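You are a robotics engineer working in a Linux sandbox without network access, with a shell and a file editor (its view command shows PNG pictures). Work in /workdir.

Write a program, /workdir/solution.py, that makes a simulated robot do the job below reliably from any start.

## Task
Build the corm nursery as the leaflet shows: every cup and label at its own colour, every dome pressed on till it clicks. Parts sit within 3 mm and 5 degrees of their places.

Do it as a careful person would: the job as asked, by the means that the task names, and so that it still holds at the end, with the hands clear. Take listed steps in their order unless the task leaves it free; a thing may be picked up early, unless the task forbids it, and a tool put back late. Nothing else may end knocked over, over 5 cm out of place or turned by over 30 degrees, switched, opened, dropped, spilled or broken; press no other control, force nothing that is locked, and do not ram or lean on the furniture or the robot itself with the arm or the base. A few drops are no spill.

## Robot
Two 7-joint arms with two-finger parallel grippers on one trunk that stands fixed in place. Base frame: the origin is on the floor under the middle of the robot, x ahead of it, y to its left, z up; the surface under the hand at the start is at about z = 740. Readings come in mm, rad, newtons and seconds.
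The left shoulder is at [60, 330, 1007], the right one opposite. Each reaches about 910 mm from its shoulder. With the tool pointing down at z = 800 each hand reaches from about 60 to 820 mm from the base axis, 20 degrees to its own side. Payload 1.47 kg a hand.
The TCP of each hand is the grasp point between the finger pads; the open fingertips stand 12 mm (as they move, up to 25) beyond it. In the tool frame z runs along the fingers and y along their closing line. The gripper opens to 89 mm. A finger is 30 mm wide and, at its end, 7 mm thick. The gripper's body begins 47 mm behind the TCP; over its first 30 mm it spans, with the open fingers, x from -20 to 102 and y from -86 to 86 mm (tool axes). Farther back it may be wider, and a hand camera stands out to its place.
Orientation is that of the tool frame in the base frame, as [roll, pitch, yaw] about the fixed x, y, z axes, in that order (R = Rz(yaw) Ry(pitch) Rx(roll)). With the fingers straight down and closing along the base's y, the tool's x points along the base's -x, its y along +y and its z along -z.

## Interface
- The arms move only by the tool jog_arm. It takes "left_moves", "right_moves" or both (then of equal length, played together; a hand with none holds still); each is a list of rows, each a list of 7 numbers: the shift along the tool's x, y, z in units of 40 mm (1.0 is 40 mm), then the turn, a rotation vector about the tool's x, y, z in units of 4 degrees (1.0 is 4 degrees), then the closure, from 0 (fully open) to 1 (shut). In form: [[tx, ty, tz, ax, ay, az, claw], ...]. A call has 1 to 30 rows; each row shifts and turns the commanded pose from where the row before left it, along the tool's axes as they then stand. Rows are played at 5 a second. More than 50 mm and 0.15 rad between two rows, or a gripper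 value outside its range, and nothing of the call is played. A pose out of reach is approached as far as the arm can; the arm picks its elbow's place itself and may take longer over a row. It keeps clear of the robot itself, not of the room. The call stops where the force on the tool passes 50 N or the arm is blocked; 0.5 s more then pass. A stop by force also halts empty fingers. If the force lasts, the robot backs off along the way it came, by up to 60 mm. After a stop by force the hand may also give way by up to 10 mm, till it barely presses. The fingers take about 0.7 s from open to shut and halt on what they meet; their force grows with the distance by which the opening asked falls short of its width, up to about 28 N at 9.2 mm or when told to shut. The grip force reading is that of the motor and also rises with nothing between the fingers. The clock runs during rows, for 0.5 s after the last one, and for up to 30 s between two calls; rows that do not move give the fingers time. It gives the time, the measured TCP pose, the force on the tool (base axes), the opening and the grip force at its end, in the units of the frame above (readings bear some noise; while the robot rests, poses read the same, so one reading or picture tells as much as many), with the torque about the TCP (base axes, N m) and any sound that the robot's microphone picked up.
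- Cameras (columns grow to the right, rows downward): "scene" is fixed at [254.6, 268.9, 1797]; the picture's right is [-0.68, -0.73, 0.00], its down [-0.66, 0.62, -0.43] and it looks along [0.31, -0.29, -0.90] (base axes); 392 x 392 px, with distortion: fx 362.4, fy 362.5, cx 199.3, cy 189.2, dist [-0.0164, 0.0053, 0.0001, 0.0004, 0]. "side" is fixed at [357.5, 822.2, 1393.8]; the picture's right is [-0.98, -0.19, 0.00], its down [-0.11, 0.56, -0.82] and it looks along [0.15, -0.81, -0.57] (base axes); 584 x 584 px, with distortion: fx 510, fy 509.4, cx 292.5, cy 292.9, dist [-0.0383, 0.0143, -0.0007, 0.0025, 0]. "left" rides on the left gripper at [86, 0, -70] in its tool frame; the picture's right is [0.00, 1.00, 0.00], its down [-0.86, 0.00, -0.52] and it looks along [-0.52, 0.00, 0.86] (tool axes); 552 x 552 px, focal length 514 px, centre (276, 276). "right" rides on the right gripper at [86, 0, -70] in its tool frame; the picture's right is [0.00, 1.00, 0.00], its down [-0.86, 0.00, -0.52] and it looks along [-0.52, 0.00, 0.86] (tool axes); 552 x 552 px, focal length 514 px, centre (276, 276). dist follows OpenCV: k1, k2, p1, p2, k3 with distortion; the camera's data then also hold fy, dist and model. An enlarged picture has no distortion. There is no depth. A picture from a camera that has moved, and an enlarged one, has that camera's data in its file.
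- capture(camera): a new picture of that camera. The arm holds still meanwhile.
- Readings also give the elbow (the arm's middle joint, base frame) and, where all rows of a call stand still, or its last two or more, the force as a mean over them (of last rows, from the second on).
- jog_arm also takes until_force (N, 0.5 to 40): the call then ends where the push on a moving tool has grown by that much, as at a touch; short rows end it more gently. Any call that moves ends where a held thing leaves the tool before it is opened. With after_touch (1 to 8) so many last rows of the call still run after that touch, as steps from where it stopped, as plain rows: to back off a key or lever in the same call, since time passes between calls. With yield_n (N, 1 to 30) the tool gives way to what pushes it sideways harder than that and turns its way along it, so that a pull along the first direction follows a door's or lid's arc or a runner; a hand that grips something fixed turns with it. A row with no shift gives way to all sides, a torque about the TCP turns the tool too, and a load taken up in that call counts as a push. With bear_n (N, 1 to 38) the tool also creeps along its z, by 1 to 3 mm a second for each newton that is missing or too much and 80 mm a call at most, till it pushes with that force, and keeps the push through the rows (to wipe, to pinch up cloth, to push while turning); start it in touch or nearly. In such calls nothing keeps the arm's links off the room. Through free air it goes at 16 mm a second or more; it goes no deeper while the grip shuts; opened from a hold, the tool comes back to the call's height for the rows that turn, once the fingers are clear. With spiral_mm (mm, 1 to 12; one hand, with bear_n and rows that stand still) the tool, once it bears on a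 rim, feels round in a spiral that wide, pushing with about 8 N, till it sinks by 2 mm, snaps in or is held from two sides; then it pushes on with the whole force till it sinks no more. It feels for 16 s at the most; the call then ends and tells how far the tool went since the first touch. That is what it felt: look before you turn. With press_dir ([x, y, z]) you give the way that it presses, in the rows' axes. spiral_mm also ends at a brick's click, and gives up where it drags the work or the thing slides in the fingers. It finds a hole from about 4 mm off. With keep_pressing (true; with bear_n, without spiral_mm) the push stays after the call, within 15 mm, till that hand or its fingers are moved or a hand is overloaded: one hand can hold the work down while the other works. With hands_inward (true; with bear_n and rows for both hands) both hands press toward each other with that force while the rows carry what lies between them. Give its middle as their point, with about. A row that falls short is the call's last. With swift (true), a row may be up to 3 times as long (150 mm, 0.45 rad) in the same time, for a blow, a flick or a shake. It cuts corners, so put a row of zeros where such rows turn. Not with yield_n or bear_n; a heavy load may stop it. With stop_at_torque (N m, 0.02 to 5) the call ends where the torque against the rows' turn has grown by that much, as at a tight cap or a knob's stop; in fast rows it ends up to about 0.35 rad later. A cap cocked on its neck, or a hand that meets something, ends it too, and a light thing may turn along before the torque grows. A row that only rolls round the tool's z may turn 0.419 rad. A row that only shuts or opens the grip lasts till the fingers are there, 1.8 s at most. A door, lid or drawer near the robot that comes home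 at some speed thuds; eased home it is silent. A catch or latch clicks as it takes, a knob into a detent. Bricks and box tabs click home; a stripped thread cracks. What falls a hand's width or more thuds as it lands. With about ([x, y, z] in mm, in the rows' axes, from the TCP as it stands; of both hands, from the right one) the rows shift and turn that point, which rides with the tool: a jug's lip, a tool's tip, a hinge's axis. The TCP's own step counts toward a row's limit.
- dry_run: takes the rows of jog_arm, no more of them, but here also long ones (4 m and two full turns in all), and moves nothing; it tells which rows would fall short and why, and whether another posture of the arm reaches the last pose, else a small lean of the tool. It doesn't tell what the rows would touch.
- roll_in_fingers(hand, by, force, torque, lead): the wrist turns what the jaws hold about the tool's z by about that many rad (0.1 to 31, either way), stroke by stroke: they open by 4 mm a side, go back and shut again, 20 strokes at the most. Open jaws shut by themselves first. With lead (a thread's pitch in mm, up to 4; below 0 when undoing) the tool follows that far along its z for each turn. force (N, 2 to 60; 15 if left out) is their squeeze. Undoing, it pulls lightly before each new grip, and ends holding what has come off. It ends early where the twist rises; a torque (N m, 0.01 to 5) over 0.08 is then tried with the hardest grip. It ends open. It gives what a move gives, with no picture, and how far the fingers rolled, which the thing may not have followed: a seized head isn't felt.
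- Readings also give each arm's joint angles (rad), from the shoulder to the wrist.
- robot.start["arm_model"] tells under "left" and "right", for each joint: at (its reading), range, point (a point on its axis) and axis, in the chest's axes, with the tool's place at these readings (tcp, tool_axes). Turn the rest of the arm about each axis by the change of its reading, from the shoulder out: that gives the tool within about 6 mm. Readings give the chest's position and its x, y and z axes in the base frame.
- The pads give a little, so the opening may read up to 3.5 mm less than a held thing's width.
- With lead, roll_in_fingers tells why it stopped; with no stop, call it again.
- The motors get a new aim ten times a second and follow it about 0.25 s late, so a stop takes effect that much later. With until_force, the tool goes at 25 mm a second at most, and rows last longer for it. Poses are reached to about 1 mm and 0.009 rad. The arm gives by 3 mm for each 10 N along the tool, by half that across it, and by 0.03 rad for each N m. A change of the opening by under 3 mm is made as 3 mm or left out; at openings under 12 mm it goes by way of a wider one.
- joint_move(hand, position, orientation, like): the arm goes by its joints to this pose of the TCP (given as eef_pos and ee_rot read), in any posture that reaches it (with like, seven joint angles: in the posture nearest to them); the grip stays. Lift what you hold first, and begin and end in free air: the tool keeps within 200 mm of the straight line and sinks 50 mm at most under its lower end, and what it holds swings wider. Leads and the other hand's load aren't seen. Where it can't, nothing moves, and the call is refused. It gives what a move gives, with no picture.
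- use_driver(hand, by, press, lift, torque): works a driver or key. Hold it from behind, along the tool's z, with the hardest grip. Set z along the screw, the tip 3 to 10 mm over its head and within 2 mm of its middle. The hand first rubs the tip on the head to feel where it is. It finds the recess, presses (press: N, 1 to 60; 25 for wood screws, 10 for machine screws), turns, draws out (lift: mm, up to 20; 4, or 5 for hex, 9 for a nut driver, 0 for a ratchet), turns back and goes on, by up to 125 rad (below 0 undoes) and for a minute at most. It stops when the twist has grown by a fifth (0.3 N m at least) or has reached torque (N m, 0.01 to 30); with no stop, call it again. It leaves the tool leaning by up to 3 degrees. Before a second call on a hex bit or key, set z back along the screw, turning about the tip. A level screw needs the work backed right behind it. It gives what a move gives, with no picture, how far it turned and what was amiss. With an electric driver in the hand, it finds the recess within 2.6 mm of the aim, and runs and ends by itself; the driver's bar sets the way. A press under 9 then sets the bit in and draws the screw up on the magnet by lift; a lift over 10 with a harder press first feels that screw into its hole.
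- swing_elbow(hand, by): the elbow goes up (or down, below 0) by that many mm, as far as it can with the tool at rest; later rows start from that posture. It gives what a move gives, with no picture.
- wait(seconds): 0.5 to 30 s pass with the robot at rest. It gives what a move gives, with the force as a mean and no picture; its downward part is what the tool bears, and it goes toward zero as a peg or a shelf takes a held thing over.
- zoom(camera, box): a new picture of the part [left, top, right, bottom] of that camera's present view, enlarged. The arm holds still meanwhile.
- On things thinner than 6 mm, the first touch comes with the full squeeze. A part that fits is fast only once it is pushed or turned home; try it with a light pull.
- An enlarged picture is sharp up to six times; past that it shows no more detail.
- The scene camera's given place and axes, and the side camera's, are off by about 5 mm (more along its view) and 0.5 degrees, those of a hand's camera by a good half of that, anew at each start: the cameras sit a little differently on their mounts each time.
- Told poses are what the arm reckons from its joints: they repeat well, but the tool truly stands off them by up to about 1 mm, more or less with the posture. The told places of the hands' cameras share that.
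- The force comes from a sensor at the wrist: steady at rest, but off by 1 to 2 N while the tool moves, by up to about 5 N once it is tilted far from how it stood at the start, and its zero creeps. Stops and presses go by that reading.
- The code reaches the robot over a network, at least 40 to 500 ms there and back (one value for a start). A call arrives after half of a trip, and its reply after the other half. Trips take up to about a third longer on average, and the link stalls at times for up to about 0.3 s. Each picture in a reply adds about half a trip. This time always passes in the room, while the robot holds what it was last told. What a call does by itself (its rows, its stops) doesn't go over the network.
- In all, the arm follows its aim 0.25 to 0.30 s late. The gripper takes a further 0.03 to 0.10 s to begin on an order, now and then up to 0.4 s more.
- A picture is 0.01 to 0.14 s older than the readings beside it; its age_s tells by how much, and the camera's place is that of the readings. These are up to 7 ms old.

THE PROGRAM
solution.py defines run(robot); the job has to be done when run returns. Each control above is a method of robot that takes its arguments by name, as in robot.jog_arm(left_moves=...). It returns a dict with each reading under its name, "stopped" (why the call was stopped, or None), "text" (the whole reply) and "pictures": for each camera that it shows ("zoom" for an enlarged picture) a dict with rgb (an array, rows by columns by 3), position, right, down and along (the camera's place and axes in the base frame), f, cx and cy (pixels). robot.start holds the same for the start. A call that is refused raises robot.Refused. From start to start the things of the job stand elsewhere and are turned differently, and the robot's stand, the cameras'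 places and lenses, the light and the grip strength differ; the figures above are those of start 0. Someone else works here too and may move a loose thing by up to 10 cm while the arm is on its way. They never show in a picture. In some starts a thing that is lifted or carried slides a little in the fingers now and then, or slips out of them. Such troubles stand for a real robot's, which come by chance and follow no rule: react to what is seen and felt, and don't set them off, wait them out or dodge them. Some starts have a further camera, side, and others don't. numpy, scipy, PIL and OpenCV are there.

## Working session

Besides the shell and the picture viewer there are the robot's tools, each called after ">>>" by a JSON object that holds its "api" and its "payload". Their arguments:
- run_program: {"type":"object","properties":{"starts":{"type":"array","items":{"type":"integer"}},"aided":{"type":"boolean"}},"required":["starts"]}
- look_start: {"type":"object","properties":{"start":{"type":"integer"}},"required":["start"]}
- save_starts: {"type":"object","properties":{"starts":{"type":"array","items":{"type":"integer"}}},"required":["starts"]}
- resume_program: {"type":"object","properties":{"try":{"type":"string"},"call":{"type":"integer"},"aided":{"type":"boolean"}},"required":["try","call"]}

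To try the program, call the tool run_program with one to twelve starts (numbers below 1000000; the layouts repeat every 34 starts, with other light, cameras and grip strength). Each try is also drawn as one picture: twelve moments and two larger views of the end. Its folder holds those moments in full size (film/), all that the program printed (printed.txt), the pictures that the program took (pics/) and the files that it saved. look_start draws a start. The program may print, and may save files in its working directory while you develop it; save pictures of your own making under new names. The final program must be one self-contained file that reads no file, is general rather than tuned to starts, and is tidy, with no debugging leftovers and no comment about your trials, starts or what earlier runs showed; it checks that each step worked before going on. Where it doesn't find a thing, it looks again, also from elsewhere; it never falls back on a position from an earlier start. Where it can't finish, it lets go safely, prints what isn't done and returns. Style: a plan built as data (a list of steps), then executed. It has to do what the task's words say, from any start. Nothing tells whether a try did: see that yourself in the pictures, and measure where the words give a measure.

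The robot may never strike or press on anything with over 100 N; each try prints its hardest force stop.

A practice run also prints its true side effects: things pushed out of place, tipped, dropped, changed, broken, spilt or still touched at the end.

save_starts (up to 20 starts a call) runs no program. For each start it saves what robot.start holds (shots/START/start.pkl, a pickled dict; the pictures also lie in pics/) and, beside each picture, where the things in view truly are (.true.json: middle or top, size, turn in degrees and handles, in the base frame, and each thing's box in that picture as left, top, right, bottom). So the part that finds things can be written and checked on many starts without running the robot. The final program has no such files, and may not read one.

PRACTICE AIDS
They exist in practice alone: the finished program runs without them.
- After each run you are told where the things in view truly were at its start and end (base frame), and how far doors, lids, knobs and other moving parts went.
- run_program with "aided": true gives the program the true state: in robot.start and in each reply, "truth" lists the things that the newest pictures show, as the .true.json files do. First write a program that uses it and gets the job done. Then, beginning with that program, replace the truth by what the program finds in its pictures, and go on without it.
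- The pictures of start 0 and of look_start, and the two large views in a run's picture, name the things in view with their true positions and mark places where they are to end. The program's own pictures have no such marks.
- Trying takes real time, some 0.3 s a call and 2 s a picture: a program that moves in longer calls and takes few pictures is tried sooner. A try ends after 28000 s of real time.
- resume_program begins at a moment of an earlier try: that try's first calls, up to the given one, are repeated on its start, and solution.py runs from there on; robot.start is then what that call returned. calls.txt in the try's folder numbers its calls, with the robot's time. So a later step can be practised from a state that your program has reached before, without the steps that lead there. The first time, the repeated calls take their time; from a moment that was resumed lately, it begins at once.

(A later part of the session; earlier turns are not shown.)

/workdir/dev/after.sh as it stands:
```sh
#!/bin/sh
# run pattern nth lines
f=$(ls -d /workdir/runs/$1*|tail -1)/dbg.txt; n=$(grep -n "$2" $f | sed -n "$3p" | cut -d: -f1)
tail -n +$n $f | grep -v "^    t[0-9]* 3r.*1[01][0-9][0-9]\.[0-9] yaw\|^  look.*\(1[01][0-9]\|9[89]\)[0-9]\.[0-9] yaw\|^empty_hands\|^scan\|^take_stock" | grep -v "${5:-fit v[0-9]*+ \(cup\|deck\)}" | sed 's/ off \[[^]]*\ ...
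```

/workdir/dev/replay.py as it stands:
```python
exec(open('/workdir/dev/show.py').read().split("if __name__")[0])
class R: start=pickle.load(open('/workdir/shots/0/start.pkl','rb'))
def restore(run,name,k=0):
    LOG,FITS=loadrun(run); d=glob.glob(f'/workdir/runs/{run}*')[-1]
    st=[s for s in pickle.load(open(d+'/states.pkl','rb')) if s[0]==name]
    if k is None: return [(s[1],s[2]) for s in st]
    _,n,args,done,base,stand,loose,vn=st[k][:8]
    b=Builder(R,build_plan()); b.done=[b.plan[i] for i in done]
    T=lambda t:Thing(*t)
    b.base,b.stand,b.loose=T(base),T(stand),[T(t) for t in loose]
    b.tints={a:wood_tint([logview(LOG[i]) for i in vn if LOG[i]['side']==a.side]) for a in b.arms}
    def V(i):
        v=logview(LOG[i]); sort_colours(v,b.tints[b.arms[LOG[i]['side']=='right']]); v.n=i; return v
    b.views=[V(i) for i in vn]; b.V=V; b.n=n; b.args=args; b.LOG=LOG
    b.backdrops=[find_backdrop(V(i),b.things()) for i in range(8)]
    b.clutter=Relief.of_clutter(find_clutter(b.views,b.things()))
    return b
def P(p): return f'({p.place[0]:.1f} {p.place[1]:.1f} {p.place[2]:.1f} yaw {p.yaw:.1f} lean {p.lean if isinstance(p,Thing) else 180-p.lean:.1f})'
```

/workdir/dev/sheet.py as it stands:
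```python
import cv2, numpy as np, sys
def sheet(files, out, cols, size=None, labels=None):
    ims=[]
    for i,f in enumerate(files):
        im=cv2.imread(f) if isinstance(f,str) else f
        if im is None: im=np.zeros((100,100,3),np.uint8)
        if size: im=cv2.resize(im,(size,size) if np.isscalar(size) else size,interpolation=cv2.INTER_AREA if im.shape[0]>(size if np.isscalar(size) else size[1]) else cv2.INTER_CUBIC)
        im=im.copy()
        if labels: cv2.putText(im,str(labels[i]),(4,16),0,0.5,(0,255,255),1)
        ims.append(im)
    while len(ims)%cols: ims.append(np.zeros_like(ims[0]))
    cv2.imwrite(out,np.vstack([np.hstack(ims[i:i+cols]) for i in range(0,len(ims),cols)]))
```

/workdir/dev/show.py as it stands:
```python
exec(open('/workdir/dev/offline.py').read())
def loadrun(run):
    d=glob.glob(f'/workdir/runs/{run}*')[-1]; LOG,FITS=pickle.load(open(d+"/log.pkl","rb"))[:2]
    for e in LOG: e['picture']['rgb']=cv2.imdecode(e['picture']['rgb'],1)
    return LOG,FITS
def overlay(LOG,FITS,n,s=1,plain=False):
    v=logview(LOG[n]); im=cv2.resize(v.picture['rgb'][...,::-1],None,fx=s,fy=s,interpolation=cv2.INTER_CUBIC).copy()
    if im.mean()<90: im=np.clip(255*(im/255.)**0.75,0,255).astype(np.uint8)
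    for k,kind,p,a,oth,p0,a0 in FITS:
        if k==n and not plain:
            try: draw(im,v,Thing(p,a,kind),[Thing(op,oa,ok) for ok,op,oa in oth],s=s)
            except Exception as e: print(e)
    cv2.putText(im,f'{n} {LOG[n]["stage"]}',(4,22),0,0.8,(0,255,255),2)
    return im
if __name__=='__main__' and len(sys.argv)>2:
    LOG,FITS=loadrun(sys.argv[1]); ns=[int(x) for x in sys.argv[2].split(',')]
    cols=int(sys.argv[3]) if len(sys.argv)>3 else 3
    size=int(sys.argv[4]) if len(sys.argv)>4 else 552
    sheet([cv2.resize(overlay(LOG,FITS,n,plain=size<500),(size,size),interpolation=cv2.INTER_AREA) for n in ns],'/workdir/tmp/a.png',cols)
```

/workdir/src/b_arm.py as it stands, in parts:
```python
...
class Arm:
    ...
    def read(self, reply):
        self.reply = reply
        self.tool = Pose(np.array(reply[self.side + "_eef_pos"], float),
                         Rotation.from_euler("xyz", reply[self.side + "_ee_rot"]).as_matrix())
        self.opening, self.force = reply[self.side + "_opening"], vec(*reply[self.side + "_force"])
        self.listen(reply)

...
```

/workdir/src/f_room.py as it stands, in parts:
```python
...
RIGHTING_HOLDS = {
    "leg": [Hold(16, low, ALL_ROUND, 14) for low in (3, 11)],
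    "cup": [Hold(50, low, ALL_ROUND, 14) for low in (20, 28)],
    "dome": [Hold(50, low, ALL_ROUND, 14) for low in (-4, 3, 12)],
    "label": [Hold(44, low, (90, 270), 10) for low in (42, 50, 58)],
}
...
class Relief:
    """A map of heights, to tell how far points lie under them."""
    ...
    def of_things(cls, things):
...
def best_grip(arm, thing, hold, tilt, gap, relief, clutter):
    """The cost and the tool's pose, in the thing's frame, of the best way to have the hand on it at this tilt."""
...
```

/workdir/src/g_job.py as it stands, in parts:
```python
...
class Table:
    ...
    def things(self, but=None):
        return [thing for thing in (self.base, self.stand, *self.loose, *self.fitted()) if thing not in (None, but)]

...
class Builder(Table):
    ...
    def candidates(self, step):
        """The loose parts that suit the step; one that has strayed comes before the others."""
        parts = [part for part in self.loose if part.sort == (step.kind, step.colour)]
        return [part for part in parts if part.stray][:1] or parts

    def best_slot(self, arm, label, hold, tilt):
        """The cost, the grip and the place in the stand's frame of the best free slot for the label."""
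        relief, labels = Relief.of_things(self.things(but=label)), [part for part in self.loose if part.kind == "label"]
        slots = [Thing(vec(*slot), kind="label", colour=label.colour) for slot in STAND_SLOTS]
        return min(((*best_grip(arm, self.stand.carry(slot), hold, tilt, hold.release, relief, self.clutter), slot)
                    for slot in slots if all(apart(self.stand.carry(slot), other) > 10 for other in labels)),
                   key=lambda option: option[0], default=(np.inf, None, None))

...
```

```bash
cd /workdir && dev/after.sh 043_start85 "held thing left" 1 150 "fit v[0-9]*+ \(cup\|deck\|dome\)"; n=$(grep -n "held thing left" runs/043_start85/dbg.txt | head -1 | cut -d: -f1); sed -n "$((n-16)),${n}p" runs/043_start85/dbg.txt | cut -c1-200
```

```text
    t1236 16r  (484.4 378.3 923.1 yaw 0.7 lean 0.3) F [0.6, -0.4, 0.1] op 0.0 ['heard: thud', 'stopped in row 14 (left hand): the held thing left the tool; the commanded 
!! put: the left arm was stopped: stopped in row 14 (left hand): the held thing left the tool; the commanded pose is now the measured one
    t1238 3r  (484.3 378.4 923.2 yaw 0.7 lean 0.3) F [0.4, -0.2, 0.0] op 8.1 
    t1245 lean 1.0 (537.6 -48.1 797.1 yaw -2.3 lean 59.9) push [-0.2 -0.2  0.5]
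base 543,94 0.78; stand 485,472 0.89; labelw 513,459 0.44; labelp 513,459 0.59
inspect 
choose_way ['white label in its socket']
  NO WAY
!! fit: no hand gets both to a label and to its seat
base 543,94 0.77; stand 485,472 0.90; labelw 512,458 0.39; labelp 512,458 0.58
inspect 
choose_way ['white label in its socket']
  NO WAY
!! fit: no hand gets both to a label and to its seat
base 543,93 0.77; stand 485,472 0.90; labelw 512,459 0.41; labelp 512,459 0.60
inspect 
choose_way ['white label in its socket']
  NO WAY
!! fit: no hand gets both to a label and to its seat
base 543,94 0.77; stand 486,471 0.87; labelp 513,459 0.74
inspect 
search ['label', 'white']
   hints [(456, 318, 742, 0.73)]
  look 139 left (456.8 311.9 872.1 yaw -76.8 lean 12.2)
  look 140 left (441.3 318.2 871.3 yaw -1.7 lean 21.1)
posture left [-2.5 0.7 2.6 2.5 -0.5 0.9 0.4] -> [0.4 -0.3 -0.2 2.2 -0.3 1.2 1.5] True None
  look 141 left (458.1 323.7 872.2 yaw 73.2 lean 12.0)
  look 142 left (489.2 316.6 868.4 yaw -1.6 lean 0.1)
   hints [(456, 320, 742, 0.73)]
   pose from [456. 320. 742.] 12s
    fit v139+ label (506.8 355.2 742.0 yaw -54.2 lean 90.3) d [50.8 35.2  0. ] r [ 83.3 -41.9 -42.7] m 0.80
choose_way ['white label in its socket']
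  right cost 80.3 (506.8 355.2 742.0 yaw -54.2 lean 90.3) pick (452.7 316.0 769.4 yaw 35.4 lean 30.3) DETOUR rel 60 low 42 gap 18 aside 0.0
pick 
  look 143 right (453.4 317.0 814.4 yaw 35.4 lean 30.3)
    fit v143 label (507.0 353.8 742.0 yaw -54.7 lean 90.3) d [ 0.3 -0.   0. ] r [-0.   0.  -0.6] m 0.96
    t1715 3r  (453.3 316.0 814.6 yaw 34.9 lean 30.3) F [-2.3, -0.2, 2.5] op 62.1 
    t1718 8r unti5.0 (453.3 315.9 778.2 yaw 34.9 lean 30.3) F [-2.7, 0.2, 3.0] op 62.1 
    t1721 10r unti3.0 (453.4 316.3 765.2 yaw 34.9 lean 30.4) F [-3.2, -0.3, 5.3] op 62.1 
    t1723 3r  (455.1 316.7 767.8 yaw 34.8 lean 30.6) F [-2.5, -0.9, 7.7] op 44.0 
set_down 
  look 144 right (445.7 338.7 794.3 yaw 14.9 lean 30.9)
    fit v144 label (508.5 356.0 769.0 yaw -74.5 lean 90.6) d [ 1.1 -0.3  0.5] r [ 0.5 -0.  -0. ] m 0.81
    fit v144 label (507.9 356.1 759.9 yaw -74.6 lean 83.7) d [-0.9 -0.5  0.8] r [ 0.5 -0.  -0. ] m 0.76
    t1730 3r  (444.5 338.8 794.5 yaw 14.9 lean 30.9) F [-2.6, 0.2, 2.4] op 44.0 
    t1733 12r unti3.0 (444.2 339.0 768.0 yaw 14.9 lean 30.9) F [-2.4, 0.2, 3.0] op 44.0 ['touch']
    t1735 3r  (444.5 338.3 768.1 yaw 14.9 lean 30.9) F [-2.4, 0.6, 3.0] op 54.0 
!! set_down: the label had to be laid down another way round
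    t1738 3r  (444.0 338.1 803.0 yaw 14.9 lean 30.9) F [-2.5, 0.3, 2.7] op 62.1 
base 542,94 0.78; stand 486,472 0.89; labelp 512,459 0.72
inspect 
search ['label', 'white']
   hints [(448, 340, 742, 0.7)]
  look 157 left (449.8 334.6 873.1 yaw -73.7 lean 12.0)
  look 158 left (433.2 339.7 872.2 yaw 1.6 lean 20.8)
  look 159 left (449.3 345.8 873.1 yaw 76.3 lean 12.2)
  look 160 left (480.9 340.7 869.4 yaw 1.5 lean 0.3)
   hints [(448, 340, 742, 0.74)]
   pose from [448. 340. 742.] 12s
    fit v157+ label (507.3 357.8 741.7 yaw -73.9 lean 89.8) d [59.3 17.8 -0.3] r [ 76.4 -56.8 -57.8] m 0.82
choose_way ['white label in its socket']
  right cost 82.2 (507.3 357.8 741.7 yaw -73.9 lean 89.8) pick (443.3 339.2 769.3 yaw -164.2 lean 29.8) DETOUR rel 60 low 42 gap 18 aside 0.0
pick 
  look 161 right (442.8 340.0 814.5 yaw -164.5 lean 29.8)
    fit v161 label (506.1 357.1 741.7 yaw -74.2 lean 89.8) d [-0.5 -0.  -0. ] r [-0.  -0.   0.4] m 0.87
    t1906 3r  (441.6 339.0 814.2 yaw -165.0 lean 29.8) F [-2.6, 0.7, 2.6] op 62.1 
    t1908 8r unti5.0 (441.8 338.9 777.1 yaw -165.0 lean 29.8) F [-2.6, 0.4, 2.6] op 62.1 
    t1911 10r unti3.0 (441.1 339.5 765.5 yaw -164.9 lean 29.8) F [-2.5, 0.7, 3.6] op 62.1 ['touch']
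    t1913 3r  (441.3 339.6 768.0 yaw -165.0 lean 30.1) F [-2.8, 0.4, 6.0] op 44.0 
set_down 
  look 162 right (372.2 246.2 794.6 yaw 134.9 lean 30.0)
    fit v162 label (420.9 199.4 769.0 yaw -134.2 lean 90.2) d [-0.7  0.1 -0.4] r [ 0.1 -0.5  0. ] m 0.78
    fit v162 label (422.7 197.7 768.4 yaw -134.2 lean 90.6) d [-0.1  0.1 -1.1] r [-0.  -0.9  0. ] m 0.90
    t1922 3r  (371.3 246.4 794.8 yaw 135.1 lean 29.6) F [-1.4, 1.0, 1.8] op 44.0 
    t1926 12r unti3.0 (372.0 247.1 768.2 yaw 135.1 lean 29.6) F [-1.7, 1.4, 2.7] op 44.0 ['touch']
    t1927 3r  (372.0 247.1 768.2 yaw 135.1 lean 29.6) F [-1.7, 1.2, 2.2] op 53.7 
!! set_down: the label had to be laid down another way round
    t1931 3r  (372.2 246.4 803.0 yaw 135.1 lean 29.6) F [-1.2, 1.0, 2.0] op 61.6 
base 542,94 0.78; stand 485,472 0.88; labelp 513,459 0.81
inspect 
search ['label', 'white']
   hints [(378, 244, 742, 0.69)]
  look 175 left (377.9 237.9 873.1 yaw -89.9 lean 12.2)
  look 176 left (383.7 242.2 873.0 yaw -15.1 lean 11.8)
posture left [-2.2 0.8 2.6 2.5 -0.4 1.2 0.4] -> [0.8 -0.6 -0.3 2.4 -0.4 1.3 1.7] True None
  look 177 left (379.9 249.0 872.8 yaw 59.7 lean 11.7)
  look 178 left (409.7 234.4 868.3 yaw -15.3 lean 0.1)
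   hints [(378, 244, 742, 0.72)]
   pose from [378. 244. 742.] 12s
    fit v175+ label (421.6 200.4 742.3 yaw -134.8 lean 90.2) d [ 43.6 -43.6   0.3] r [  40.8 -101.   -99.7] m 0.81
choose_way ['white label in its socket']
  right cost 80.9 (421.6 200.4 742.3 yaw -134.8 lean 90.2) pick (374.4 247.6 769.6 yaw -44.0 lean 30.3) DETOUR rel 60 low 42 gap 18 aside 0.0
pick 
  look 179 right (373.7 246.5 814.1 yaw -44.4 lean 30.3)
    fit v179 label (420.5 199.3 742.3 yaw -135.1 lean 90.2) d [0.4 0.3 0. ] r [0.  0.  0.5] m 0.95
    t2111 3r  (373.7 246.5 814.1 yaw -44.4 lean 30.3) F [-1.7, 1.2, 2.5] op 61.6 
    t2113 8r unti5.0 (373.8 246.4 777.9 yaw -44.4 lean 30.3) F [-1.7, 1.1, 2.3] op 61.6 
    t2117 10r unti3.0 (373.5 246.8 765.5 yaw -44.4 lean 30.3) F [-2.0, 1.0, 3.0] op 61.6 ['touch']
    t2119 3r  (373.7 247.6 767.9 yaw -44.6 lean 30.1) F [-2.0, 1.0, 7.0] op 44.0 
set_down 
  look 180 right (372.9 207.6 794.7 yaw -44.5 lean 30.2)
    fit v180 label (419.4 159.0 769.0 yaw -135.4 lean 90.6) d [-0.2  0.7  0.1] r [-0.4  0.2  0. ] m 0.81
    fit v180 label (420.1 158.6 771.3 yaw -135.3 lean 90.8) d [-1.1  0.6  1.6] r [-0.2 -1.3  0. ] m 0.77
    t2126 3r  (373.2 208.0 794.9 yaw -44.3 lean 29.7) F [-1.8, 1.0, 2.0] op 44.0 
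    t2129 12r unti3.0 (372.9 207.3 767.9 yaw -44.3 lean 29.7) F [-1.5, 1.2, 2.9] op 44.0 ['touch']
    t2131 3r  (372.8 207.3 767.8 yaw -44.3 lean 29.7) F [-1.5, 1.2, 2.3] op 54.0 
!! set_down: the label had to be laid down another way round
    t2134 3r  (373.5 207.7 802.7 yaw -44.3 lean 29.7) F [-1.7, 1.2, 2.3] op 62.1 
base 542,94 0.78; stand 485,472 0.88; labelp 513,459 0.74
inspect 
search ['label', 'white']
   hints [(378, 202, 745, 0.7)]
  look 193 left (376.9 195.5 875.8 yaw -97.1 lean 12.1)
  look 194 left (377.0 202.3 875.5 yaw -21.9 lean 15.1)
posture left [-2.1 0.8 2.7 2.5 -0.4 1.1 0.4] -> [0.9 -0.5 -0.3 2.4 -0.4 1.3 1.6] True None
  look 195 left (381.6 206.3 876.1 yaw 53.0 lean 12.0)
  look 196 left (408.8 189.4 871.9 yaw -21.8 lean 0.3)
   hints [(376, 204, 742, 0.73)]
   pose from [376. 204. 742.] 11s
    fit v193+ label (420.7 160.3 741.9 yaw -134.5 lean 90.2) d [ 44.7 -43.7  -0.1] r [  40.8 -100.8  -99.4] m 0.79
choose_way ['white label in its socket']
  right cost 81.0 (420.7 160.3 741.9 yaw -134.5 lean 90.2) pick (373.3 207.3 769.7 yaw 136.3 lean 30.2) DETOUR rel 60 low 42 gap 18 aside 0.0
pick 
  look 197 right (373.6 206.3 815.1 yaw 136.5 lean 30.2)
    fit v197 label (420.3 159.9 741.9 yaw -135.1 lean 90.2) d [0.3 0.3 0. ] r [0.  0.  0.2] m 0.86
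    t2312 3r  (373.8 207.2 815.1 yaw 136.0 lean 30.2) F [-1.8, 1.0, 2.0] op 62.1 
    t2315 8r unti5.0 (373.5 207.3 777.5 yaw 136.0 lean 30.2) F [-1.8, 1.6, 2.4] op 62.1 
    t2318 10r unti3.0 (373.7 207.1 765.9 yaw 135.9 lean 30.2) F [-2.7, 0.6, 2.7] op 62.1 ['touch']
    t2320 3r  (373.9 207.7 768.0 yaw 135.8 lean 30.1) F [-2.1, 0.4, 7.2] op 44.0 
set_down 
  look 198 right (392.0 180.7 794.3 yaw 116.0 lean 30.1)
    fit v198 label (419.7 119.4 766.8 yaw -155.1 lean 89.4) d [ 0.2 -0.3  1.6] r [0.4 0.8 0. ] m 0.71
    fit v198 label (420.0 118.9 766.3 yaw -155.1 lean 89.0) d [-0.5 -0.3 -0.6] r [ 0.3 -0.5  0. ] m 0.66
    t2326 3r  (391.3 181.3 793.8 yaw 115.9 lean 30.7) F [-1.5, 1.0, 2.0] op 44.0 
    t2329 11r unti3.0 (391.2 181.3 768.7 yaw 115.8 lean 30.7) F [-1.5, 1.0, 2.5] op 44.0 ['touch']
    t2331 3r  (391.2 181.3 768.7 yaw 115.8 lean 30.7) F [-1.5, 0.8, 2.2] op 53.7 
!! set_down: the label had to be laid down another way round
    t2334 3r  (391.0 181.2 803.6 yaw 115.9 lean 30.7) F [-1.3, 0.9, 2.1] op 61.6 
peak MB 545.82 cpu 234.68575193
    t1208 6r  (575.6 1.8 873.2 yaw -12.4 lean 1.2) off [ 4.9 -3.3 15.6] F [1.4, -0.9, 18.7] op 0.0 ['heard: snap'][0.5 0.6 0.1 1.6 -0.1 1.0 0.4]
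    t1208 lean 22 (575.6 1.8 873.2 yaw -12.4 lean 1.2) push [ 1.  -0.5 18.6]
    t1212 10r  (575.9 1.7 873.2 yaw -12.4 lean 0.6) off [ 2.5 -1.7  8.4] F [0.2, -0.8, 10.6] op 0.0 
    t1212 lean 7.0 (575.9 1.7 873.2 yaw -12.4 lean 0.6) push [-0.2 -0.4 10.5]
    t1214 7r  (576.1 1.6 873.3 yaw -12.4 lean 0.3) off [ 1.3 -0.7  3.9] F [0.2, -0.4, 5.1] op 0.0 
    t1214 lean 3.0 (576.1 1.6 873.3 yaw -12.4 lean 0.3) push [-0.2  0.   5. ]
    t1216 lean 1.0 (576.4 1.5 873.3 yaw -12.4 lean 0.1) push [-0.9  0.7  3.2]
choose_way ['white label in its socket']
  left cost 1.0 (458.5 486.5 748.0 yaw 62.1 lean 0.0) pick (458.5 486.5 830.5 yaw 62.1 lean 0.0) direct
pick 
  look 90 left (458.8 486.5 875.3 yaw 62.2 lean 0.1) q[-0.0 -0.0 -0.3 2.3 -0.0 0.8 0.7]
    fit v90 label (459.6 486.5 748.0 yaw 63.2 lean 0.0) d [0.2 0.  0. ] r [0.  0.  0.4] m 0.96
    t1228 3r  (459.8 486.4 875.4 yaw 63.0 lean 0.1) off [ 0.2 -0.1 -0. ] F [0.5, -0.3, 0.0] op 20.8 
    t1231 9r unti5.0 (459.2 486.5 829.8 yaw 63.0 lean 0.1) off [-0.5  0.  -0.7] F [0.6, -0.3, 0.2] op 20.8 
    t1233 3r  (459.2 486.5 830.1 yaw 63.0 lean 0.1) off [-0.5  0.  -0.4] F [0.6, -0.2, 0.1] op 2.7 
put 
    t1236 16r  (484.4 378.3 923.1 yaw 0.7 lean 0.3) off [-7.4 31.8 -0.5] F [0.6, -0.4, 0.1] op 0.0 ['heard: thud', 'stopped in row 14 (left hand): the held thing left the tool; the commanded pose is n
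```

```bash
cd /workdir && grep -H "left the tool\|slipped out" runs/0[2-4]*/printed.txt | cut -c1-130 | awk -F: '{print $1": "$2}' | sed 's/runs\///; s/\/printed.txt//' | column -c 200 | head -60; ls -d runs/0[2-4]* | wc -l
```

```text
60bash: column: command not found
```

```bash
cd /workdir && dev/after.sh 043_start88 "held thing left" 1 60 "fit v[0-9]*+ \(cup\|deck\|dome\)"; n=$(grep -n "held thing left" runs/043_start88/dbg.txt | head -1 | cut -d: -f1); sed -n "$((n-10)),${n}p" runs/043_start88/dbg.txt | cut -c1-200
```

```text
    t1566 19r  (551.2 200.7 900.7 yaw -88.6 lean 0.1) F [-0.4, 0.1, -0.1] op 0.0 ['stopped in row 12 (left hand): the held thing left the tool; the commanded pose is now 
!! put: the left arm was stopped: stopped in row 12 (left hand): the held thing left the tool; the commanded pose is now the measured one
    t1568 3r  (551.2 200.5 901.0 yaw -88.6 lean 0.0) F [-0.5, 0.1, 0.5] op 8.2 
    t1576 lean 1.0 (527.3 -147.2 798.8 yaw -3.7 lean 59.9) push [ 0.1 -0.3  0.2]
base 535,-6 0.76; stand 484,381 0.98
inspect 
    fit v125+ label (513.4 99.0 781.1 yaw -93.7 lean 0.3) d [-0.3 -0.4  0.1] r [-0.3  0.1  0. ] m 0.81
search ['label', 'purple']
   hints [(532, 306, 766, 0.34)]
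  look 129 left (533.2 300.0 896.6 yaw -77.7 lean 12.0)
  look 130 left (510.9 307.3 894.7 yaw -3.1 lean 24.1)
  look 131 left (533.8 311.4 896.9 yaw 71.9 lean 12.2)
  look 132 left (565.1 304.2 892.8 yaw -2.9 lean 0.1)
   hints [(530, 302, 754, 0.29)]
   pose from [530. 302. 754.] 10s
    fit v129+ label (521.2 313.9 739.8 yaw -84.8 lean 12.1) d [ -8.8  11.9 -14.2] r [ -0.8  13.3 -83.9] m 0.18
!! search: a label wasn't found
base 534,-6 0.76; stand 483,381 1.00
inspect 
    fit v141+ label (513.4 98.8 781.2 yaw -93.7 lean 0.3) d [-0.4 -0.4  0.2] r [-0.2  0.2  0. ] m 0.81
search ['label', 'purple']
   hints [(532, 306, 766, 0.34)]
  look 145 left (533.6 300.8 897.3 yaw -77.8 lean 11.9)
  look 146 left (511.1 307.7 894.8 yaw -3.1 lean 24.3)
  look 147 left (534.3 312.2 896.9 yaw 72.3 lean 12.0)
  look 148 left (565.2 304.1 892.8 yaw -2.8 lean 0.1)
   hints [(530, 302, 754, 0.29)]
   pose from [530. 302. 754.] 10s
    fit v145+ label (532.7 247.0 740.9 yaw 177.8 lean 78.5) d [  2.7 -55.  -13.1] r [ -7.1 109.7 134.1] m 0.15
!! search: a label wasn't found
base 535,-6 0.76; stand 483,381 1.00
inspect 
    fit v157+ label (513.8 98.9 781.3 yaw -93.8 lean 0.2) d [-0.3 -0.4  0.3] r [-0.2 -0.   0. ] m 0.81
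search ['label', 'purple']
   hints [(532, 306, 760, 0.34)]
  look 161 left (532.9 300.7 890.9 yaw -77.8 lean 12.0)
  look 162 left (510.9 307.0 889.3 yaw -3.0 lean 24.0)
  look 163 left (533.1 312.1 891.5 yaw 72.0 lean 11.8)
  look 164 left (565.1 304.6 887.1 yaw -2.8 lean 0.1)
   hints [(528, 302, 751, 0.29)]
   pose from [528. 302. 751.] 11s
    fit v161+ label (536.1 301.8 741.1 yaw -83.6 lean 8.8) d [ 8.1 -0.2 -9.9] r [  5.8   7.7 -83.3] m 0.32
!! search: a label wasn't found
base 535,-6 0.76; stand 484,381 1.00
inspect 
    fit v173+ label (513.4 99.0 780.7 yaw -93.7 lean 0.4) d [-0.5 -0.3 -0.3] r [-0.3  0.2 -0. ] m 0.81
search ['label', 'purple']
   hints [(534, 306, 766, 0.34)]
  look 177 left (535.2 300.5 897.1 yaw -78.2 lean 12.0)
  look 178 left (512.9 306.7 894.6 yaw -2.9 lean 24.0)
  look 179 left (535.8 311.6 896.4 yaw 72.0 lean 12.1)
  look 180 left (567.0 304.6 892.9 yaw -2.7 lean 0.3)
   hints [(528, 302, 751, 0.3)]
   pose from [528. 302. 751.] 10s
    fit v177+ label (524.7 311.8 741.5 yaw 97.0 lean 12.3) d [-3.3  9.8 -9.5] r [14.   0.3 97.3] m 0.35
!! search: a label wasn't found
base 534,-6 0.76; stand 484,380 1.00
inspect 
    fit v189+ label (513.7 99.2 780.6 yaw -93.7 lean 0.2) d [-0.2  0.  -0.4] r [-0.1 -0.1 -0. ] m 0.80
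search ['label', 'purple']
    fit v115 label (512.5 99.3 781.7 yaw -93.6 lean 0.3) d [ 0.  -0.   0.7] r [0.3 0.1 0. ] m 0.91
choose_way ['purple label in its socket']
  left cost 1.4 (514.0 386.6 748.0 yaw 100.1 lean 0.0) pick (514.0 386.6 830.5 yaw -79.9 lean 0.0) direct
pick 
  look 116 left (513.9 386.8 875.2 yaw -79.9 lean 0.1) q[0.0 0.1 -0.1 2.2 0.0 0.8 -1.5]
    fit v116 label (512.4 387.3 748.0 yaw 102.3 lean 0.0) d [ 0.  -0.2  0. ] r [ 0.  -0.  -0.7] m 0.78
    t1558 3r  (512.6 387.0 875.3 yaw -77.7 lean 0.1) off [ 0.2 -0.3 -0.1] F [-0.7, -0.1, 0.2] op 20.7 
    t1561 9r unti5.0 (512.6 387.0 829.8 yaw -77.7 lean 0.1) off [ 0.1 -0.2 -0.7] F [-0.8, -0.2, 0.6] op 20.7 
    t1563 3r  (512.7 387.0 830.2 yaw -77.7 lean 0.1) off [ 0.2 -0.2 -0.3] F [-0.7, -0.2, 0.7] op 2.7 
put 
    t1566 19r  (551.2 200.7 900.7 yaw -88.6 lean 0.1) off [-17.6  82.8   3.2] F [-0.4, 0.1, -0.1] op 0.0 ['stopped in row 12 (left hand): the held thing left the tool; the commanded pose is now the me
```

```bash
cd /workdir && grep -H "left the tool\|slipped out" runs/0*/printed.txt | awk -F: '{print $1": "$2}' | sed 's/runs\///; s/\/printed.txt//' | paste - - - | head -60; ls -d runs/0* | wc -l; python3 dev/show.py 043_start88 129,130,131,132 2 498
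```

```text
016_start44: leg 1	016_start44: leg 2	016_start48: purple cup 2
017_start44: leg 4 on its peg	019_start44: leg 2 on its peg	019_start49: leg 4 on its peg
019_start51: deck on the legs	019_start51: purple cup 3 in its ring	020_start52: leg 2 on its peg
020_start55: leg 4 on its peg	021_start52: leg 3 on its peg	025_start68: purple cup 3 in its ring
025_start70: leg 3 on its peg	032_start82: white label in its socket	042_start82: white cup 1 in its ring
042_start82: purple cup 1 in its ring	043_start85: white label in its socket	043_start88: purple label in its socket
043_start94: dome on purple cup 1	043_start94: dome on purple cup 1	
100
```

View /workdir/tmp/a.png

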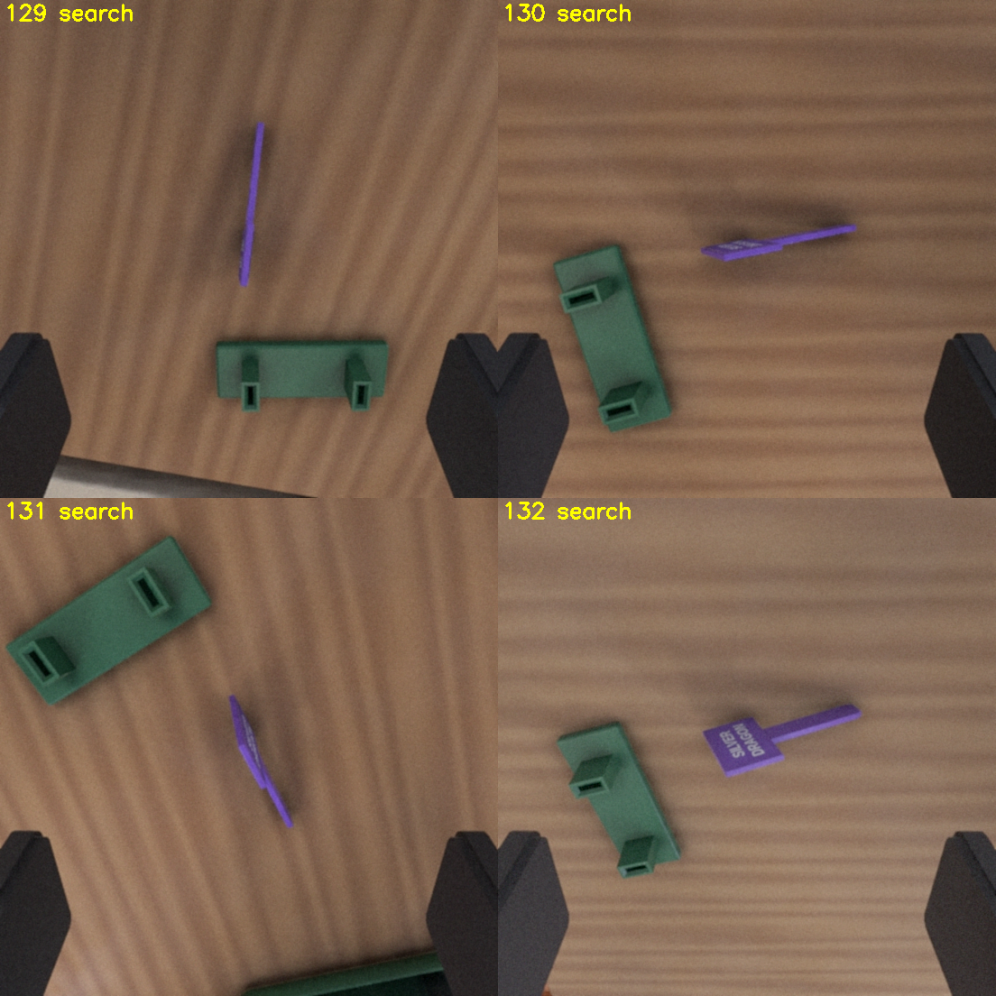

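```bash
cd /workdir && cat dev/offline.py | head -40; cat > tmp/t85.py <<'E'
exec(open('/workdir/dev/replay.py').read())
L=restore('043_start85','choose_way',None); print(len(L), L[-8:])
b=restore('043_start85','choose_way',len(L)-4)
step=[s for s in b.plan if s not in b.done][0]; print(step)
part=b.candidates(step)[0]; print(P(part), P(b.stand), P(b.base))
seat=b.seat(step)
relief=Relief.of_things(b.things(but=part))
for hold in RIGHTING_HOLDS['label']:
  for arm in b.arms:
    print(hold.low, arm.side)
    for tilt in range(20,100,10):
        c,_=best_grip(arm,part,hold,tilt,hold.gap,relief,b.clutter)
        s=b.best_slot(arm,part,hold,tilt)[0]
        k=best_grip(arm,seat,hold,tilt,hold.release,relief,b.clutter)[0]
        print(f'   {tilt}: pick {c:.1f} slot {s:.1f} socket {k:.1f}')
E
python3 tmp/t85.py
```

```text
import sys,glob,json,re,pickle,time
sys.path.insert(0,'/workdir/dev')
src=''.join(open(f).read() for f in sorted(glob.glob('/workdir/src/[a-z]_*.py')))
exec(compile(src,'sol','exec'))
from sheet import sheet
np.set_printoptions(precision=2,suppress=True,linewidth=200)
def load(png):
    p={k:(np.array(v) if isinstance(v,list) else v) for k,v in json.load(open(png[:-4]+'.json')).items()}
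    p['rgb']=cv2.imread(png)[...,::-1].copy(); return p
def mkview(p,err=np.zeros(6),opening=89.):
    t=Pose(vec(*p['position']),np.array([p['right'],p['down'],p['along']]).T).carry(CAMERA.inverse())
    v=View(p,Fingers(t.place,t.axes,opening=opening),err); v.picture=p; return v
def draw(im,view,thing,others=(),col=(0,255,255),s=1,text=None):
    l,n=view.outline(thing,others)
    for u,v in view.project(thing.point(l))*s:
        im[int(v),int(u)]=col
        if s>1: im[int(v)-1:int(v)+1,int(u)-1:int(u)+1]=col
    if text is not None:
        u,v=view.project(thing.place)*s; cv2.putText(im,text,(int(u)+10,int(v)-10),0,0.4,col,1)
def logview(e,err=None):
    v=View(e['picture'],Fingers(*e['tool'],opening=e['opening']),e.get('err',np.zeros(6)) if err is None else err); v.picture=e['picture']; return v
26 [(90, []), (103, []), (115, []), (127, []), (143, []), (161, []), (179, []), (197, [])]
Step(name='white label in its socket', action='fit', kind='label', seat=(-103.0, -27.5, 41.0), colour='white')
(506.8 355.2 742.0 yaw -54.2 lean 90.3) (485.7 471.4 740.0 yaw 63.5 lean 0.0) (542.8 93.4 740.0 yaw -92.2 lean 0.0)
42 left
   20: pick inf slot 1.1 socket inf
   30: pick inf slot 2.0 socket inf
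   40: pick inf slot 3.7 socket inf
   50: pick inf slot inf socket inf
   60: pick inf slot inf socket inf
   70: pick 8.8 slot inf socket inf
   80: pick 8.4 slot inf socket inf
   90: pick 8.3 slot inf socket inf
42 right
   20: pick inf slot inf socket inf
   30: pick inf slot inf socket inf
   40: pick inf slot inf socket inf
   50: pick inf slot inf socket inf
   60: pick inf slot inf socket inf
   70: pick inf slot inf socket inf
   80: pick inf slot inf socket inf
   90: pick inf slot inf socket inf
50 left
   20: pick inf slot 1.0 socket inf
   30: pick inf slot 1.9 socket inf
   40: pick inf slot 3.5 socket inf
   50: pick inf slot inf socket inf
   60: pick inf slot inf socket inf
   70: pick inf slot inf socket inf
   80: pick inf slot inf socket inf
   90: pick 8.4 slot inf socket inf
50 right
   20: pick inf slot inf socket inf
   30: pick inf slot inf socket inf
   40: pick inf slot inf socket inf
   50: pick inf slot inf socket inf
   60: pick inf slot inf socket inf
   70: pick inf slot inf socket inf
   80: pick inf slot inf socket inf
   90: pick inf slot inf socket inf
58 left
   20: pick inf slot 0.9 socket 9.6
   30: pick inf slot 1.8 socket inf
   40: pick inf slot 3.3 socket inf
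   50: pick inf slot inf socket inf
   60: pick inf slot inf socket inf
   70: pick inf slot inf socket inf
   80: pick inf slot inf socket inf
   90: pick 8.4 slot inf socket inf
58 right
   20: pick inf slot inf socket 8.9
   30: pick inf slot inf socket 9.2
   40: pick inf slot inf socket 9.7
   50: pick inf slot inf socket 10.7
   60: pick inf slot inf socket 12.2
   70: pick inf slot inf socket inf
   80: pick inf slot inf socket inf
   90: pick inf slot inf socket inf
```

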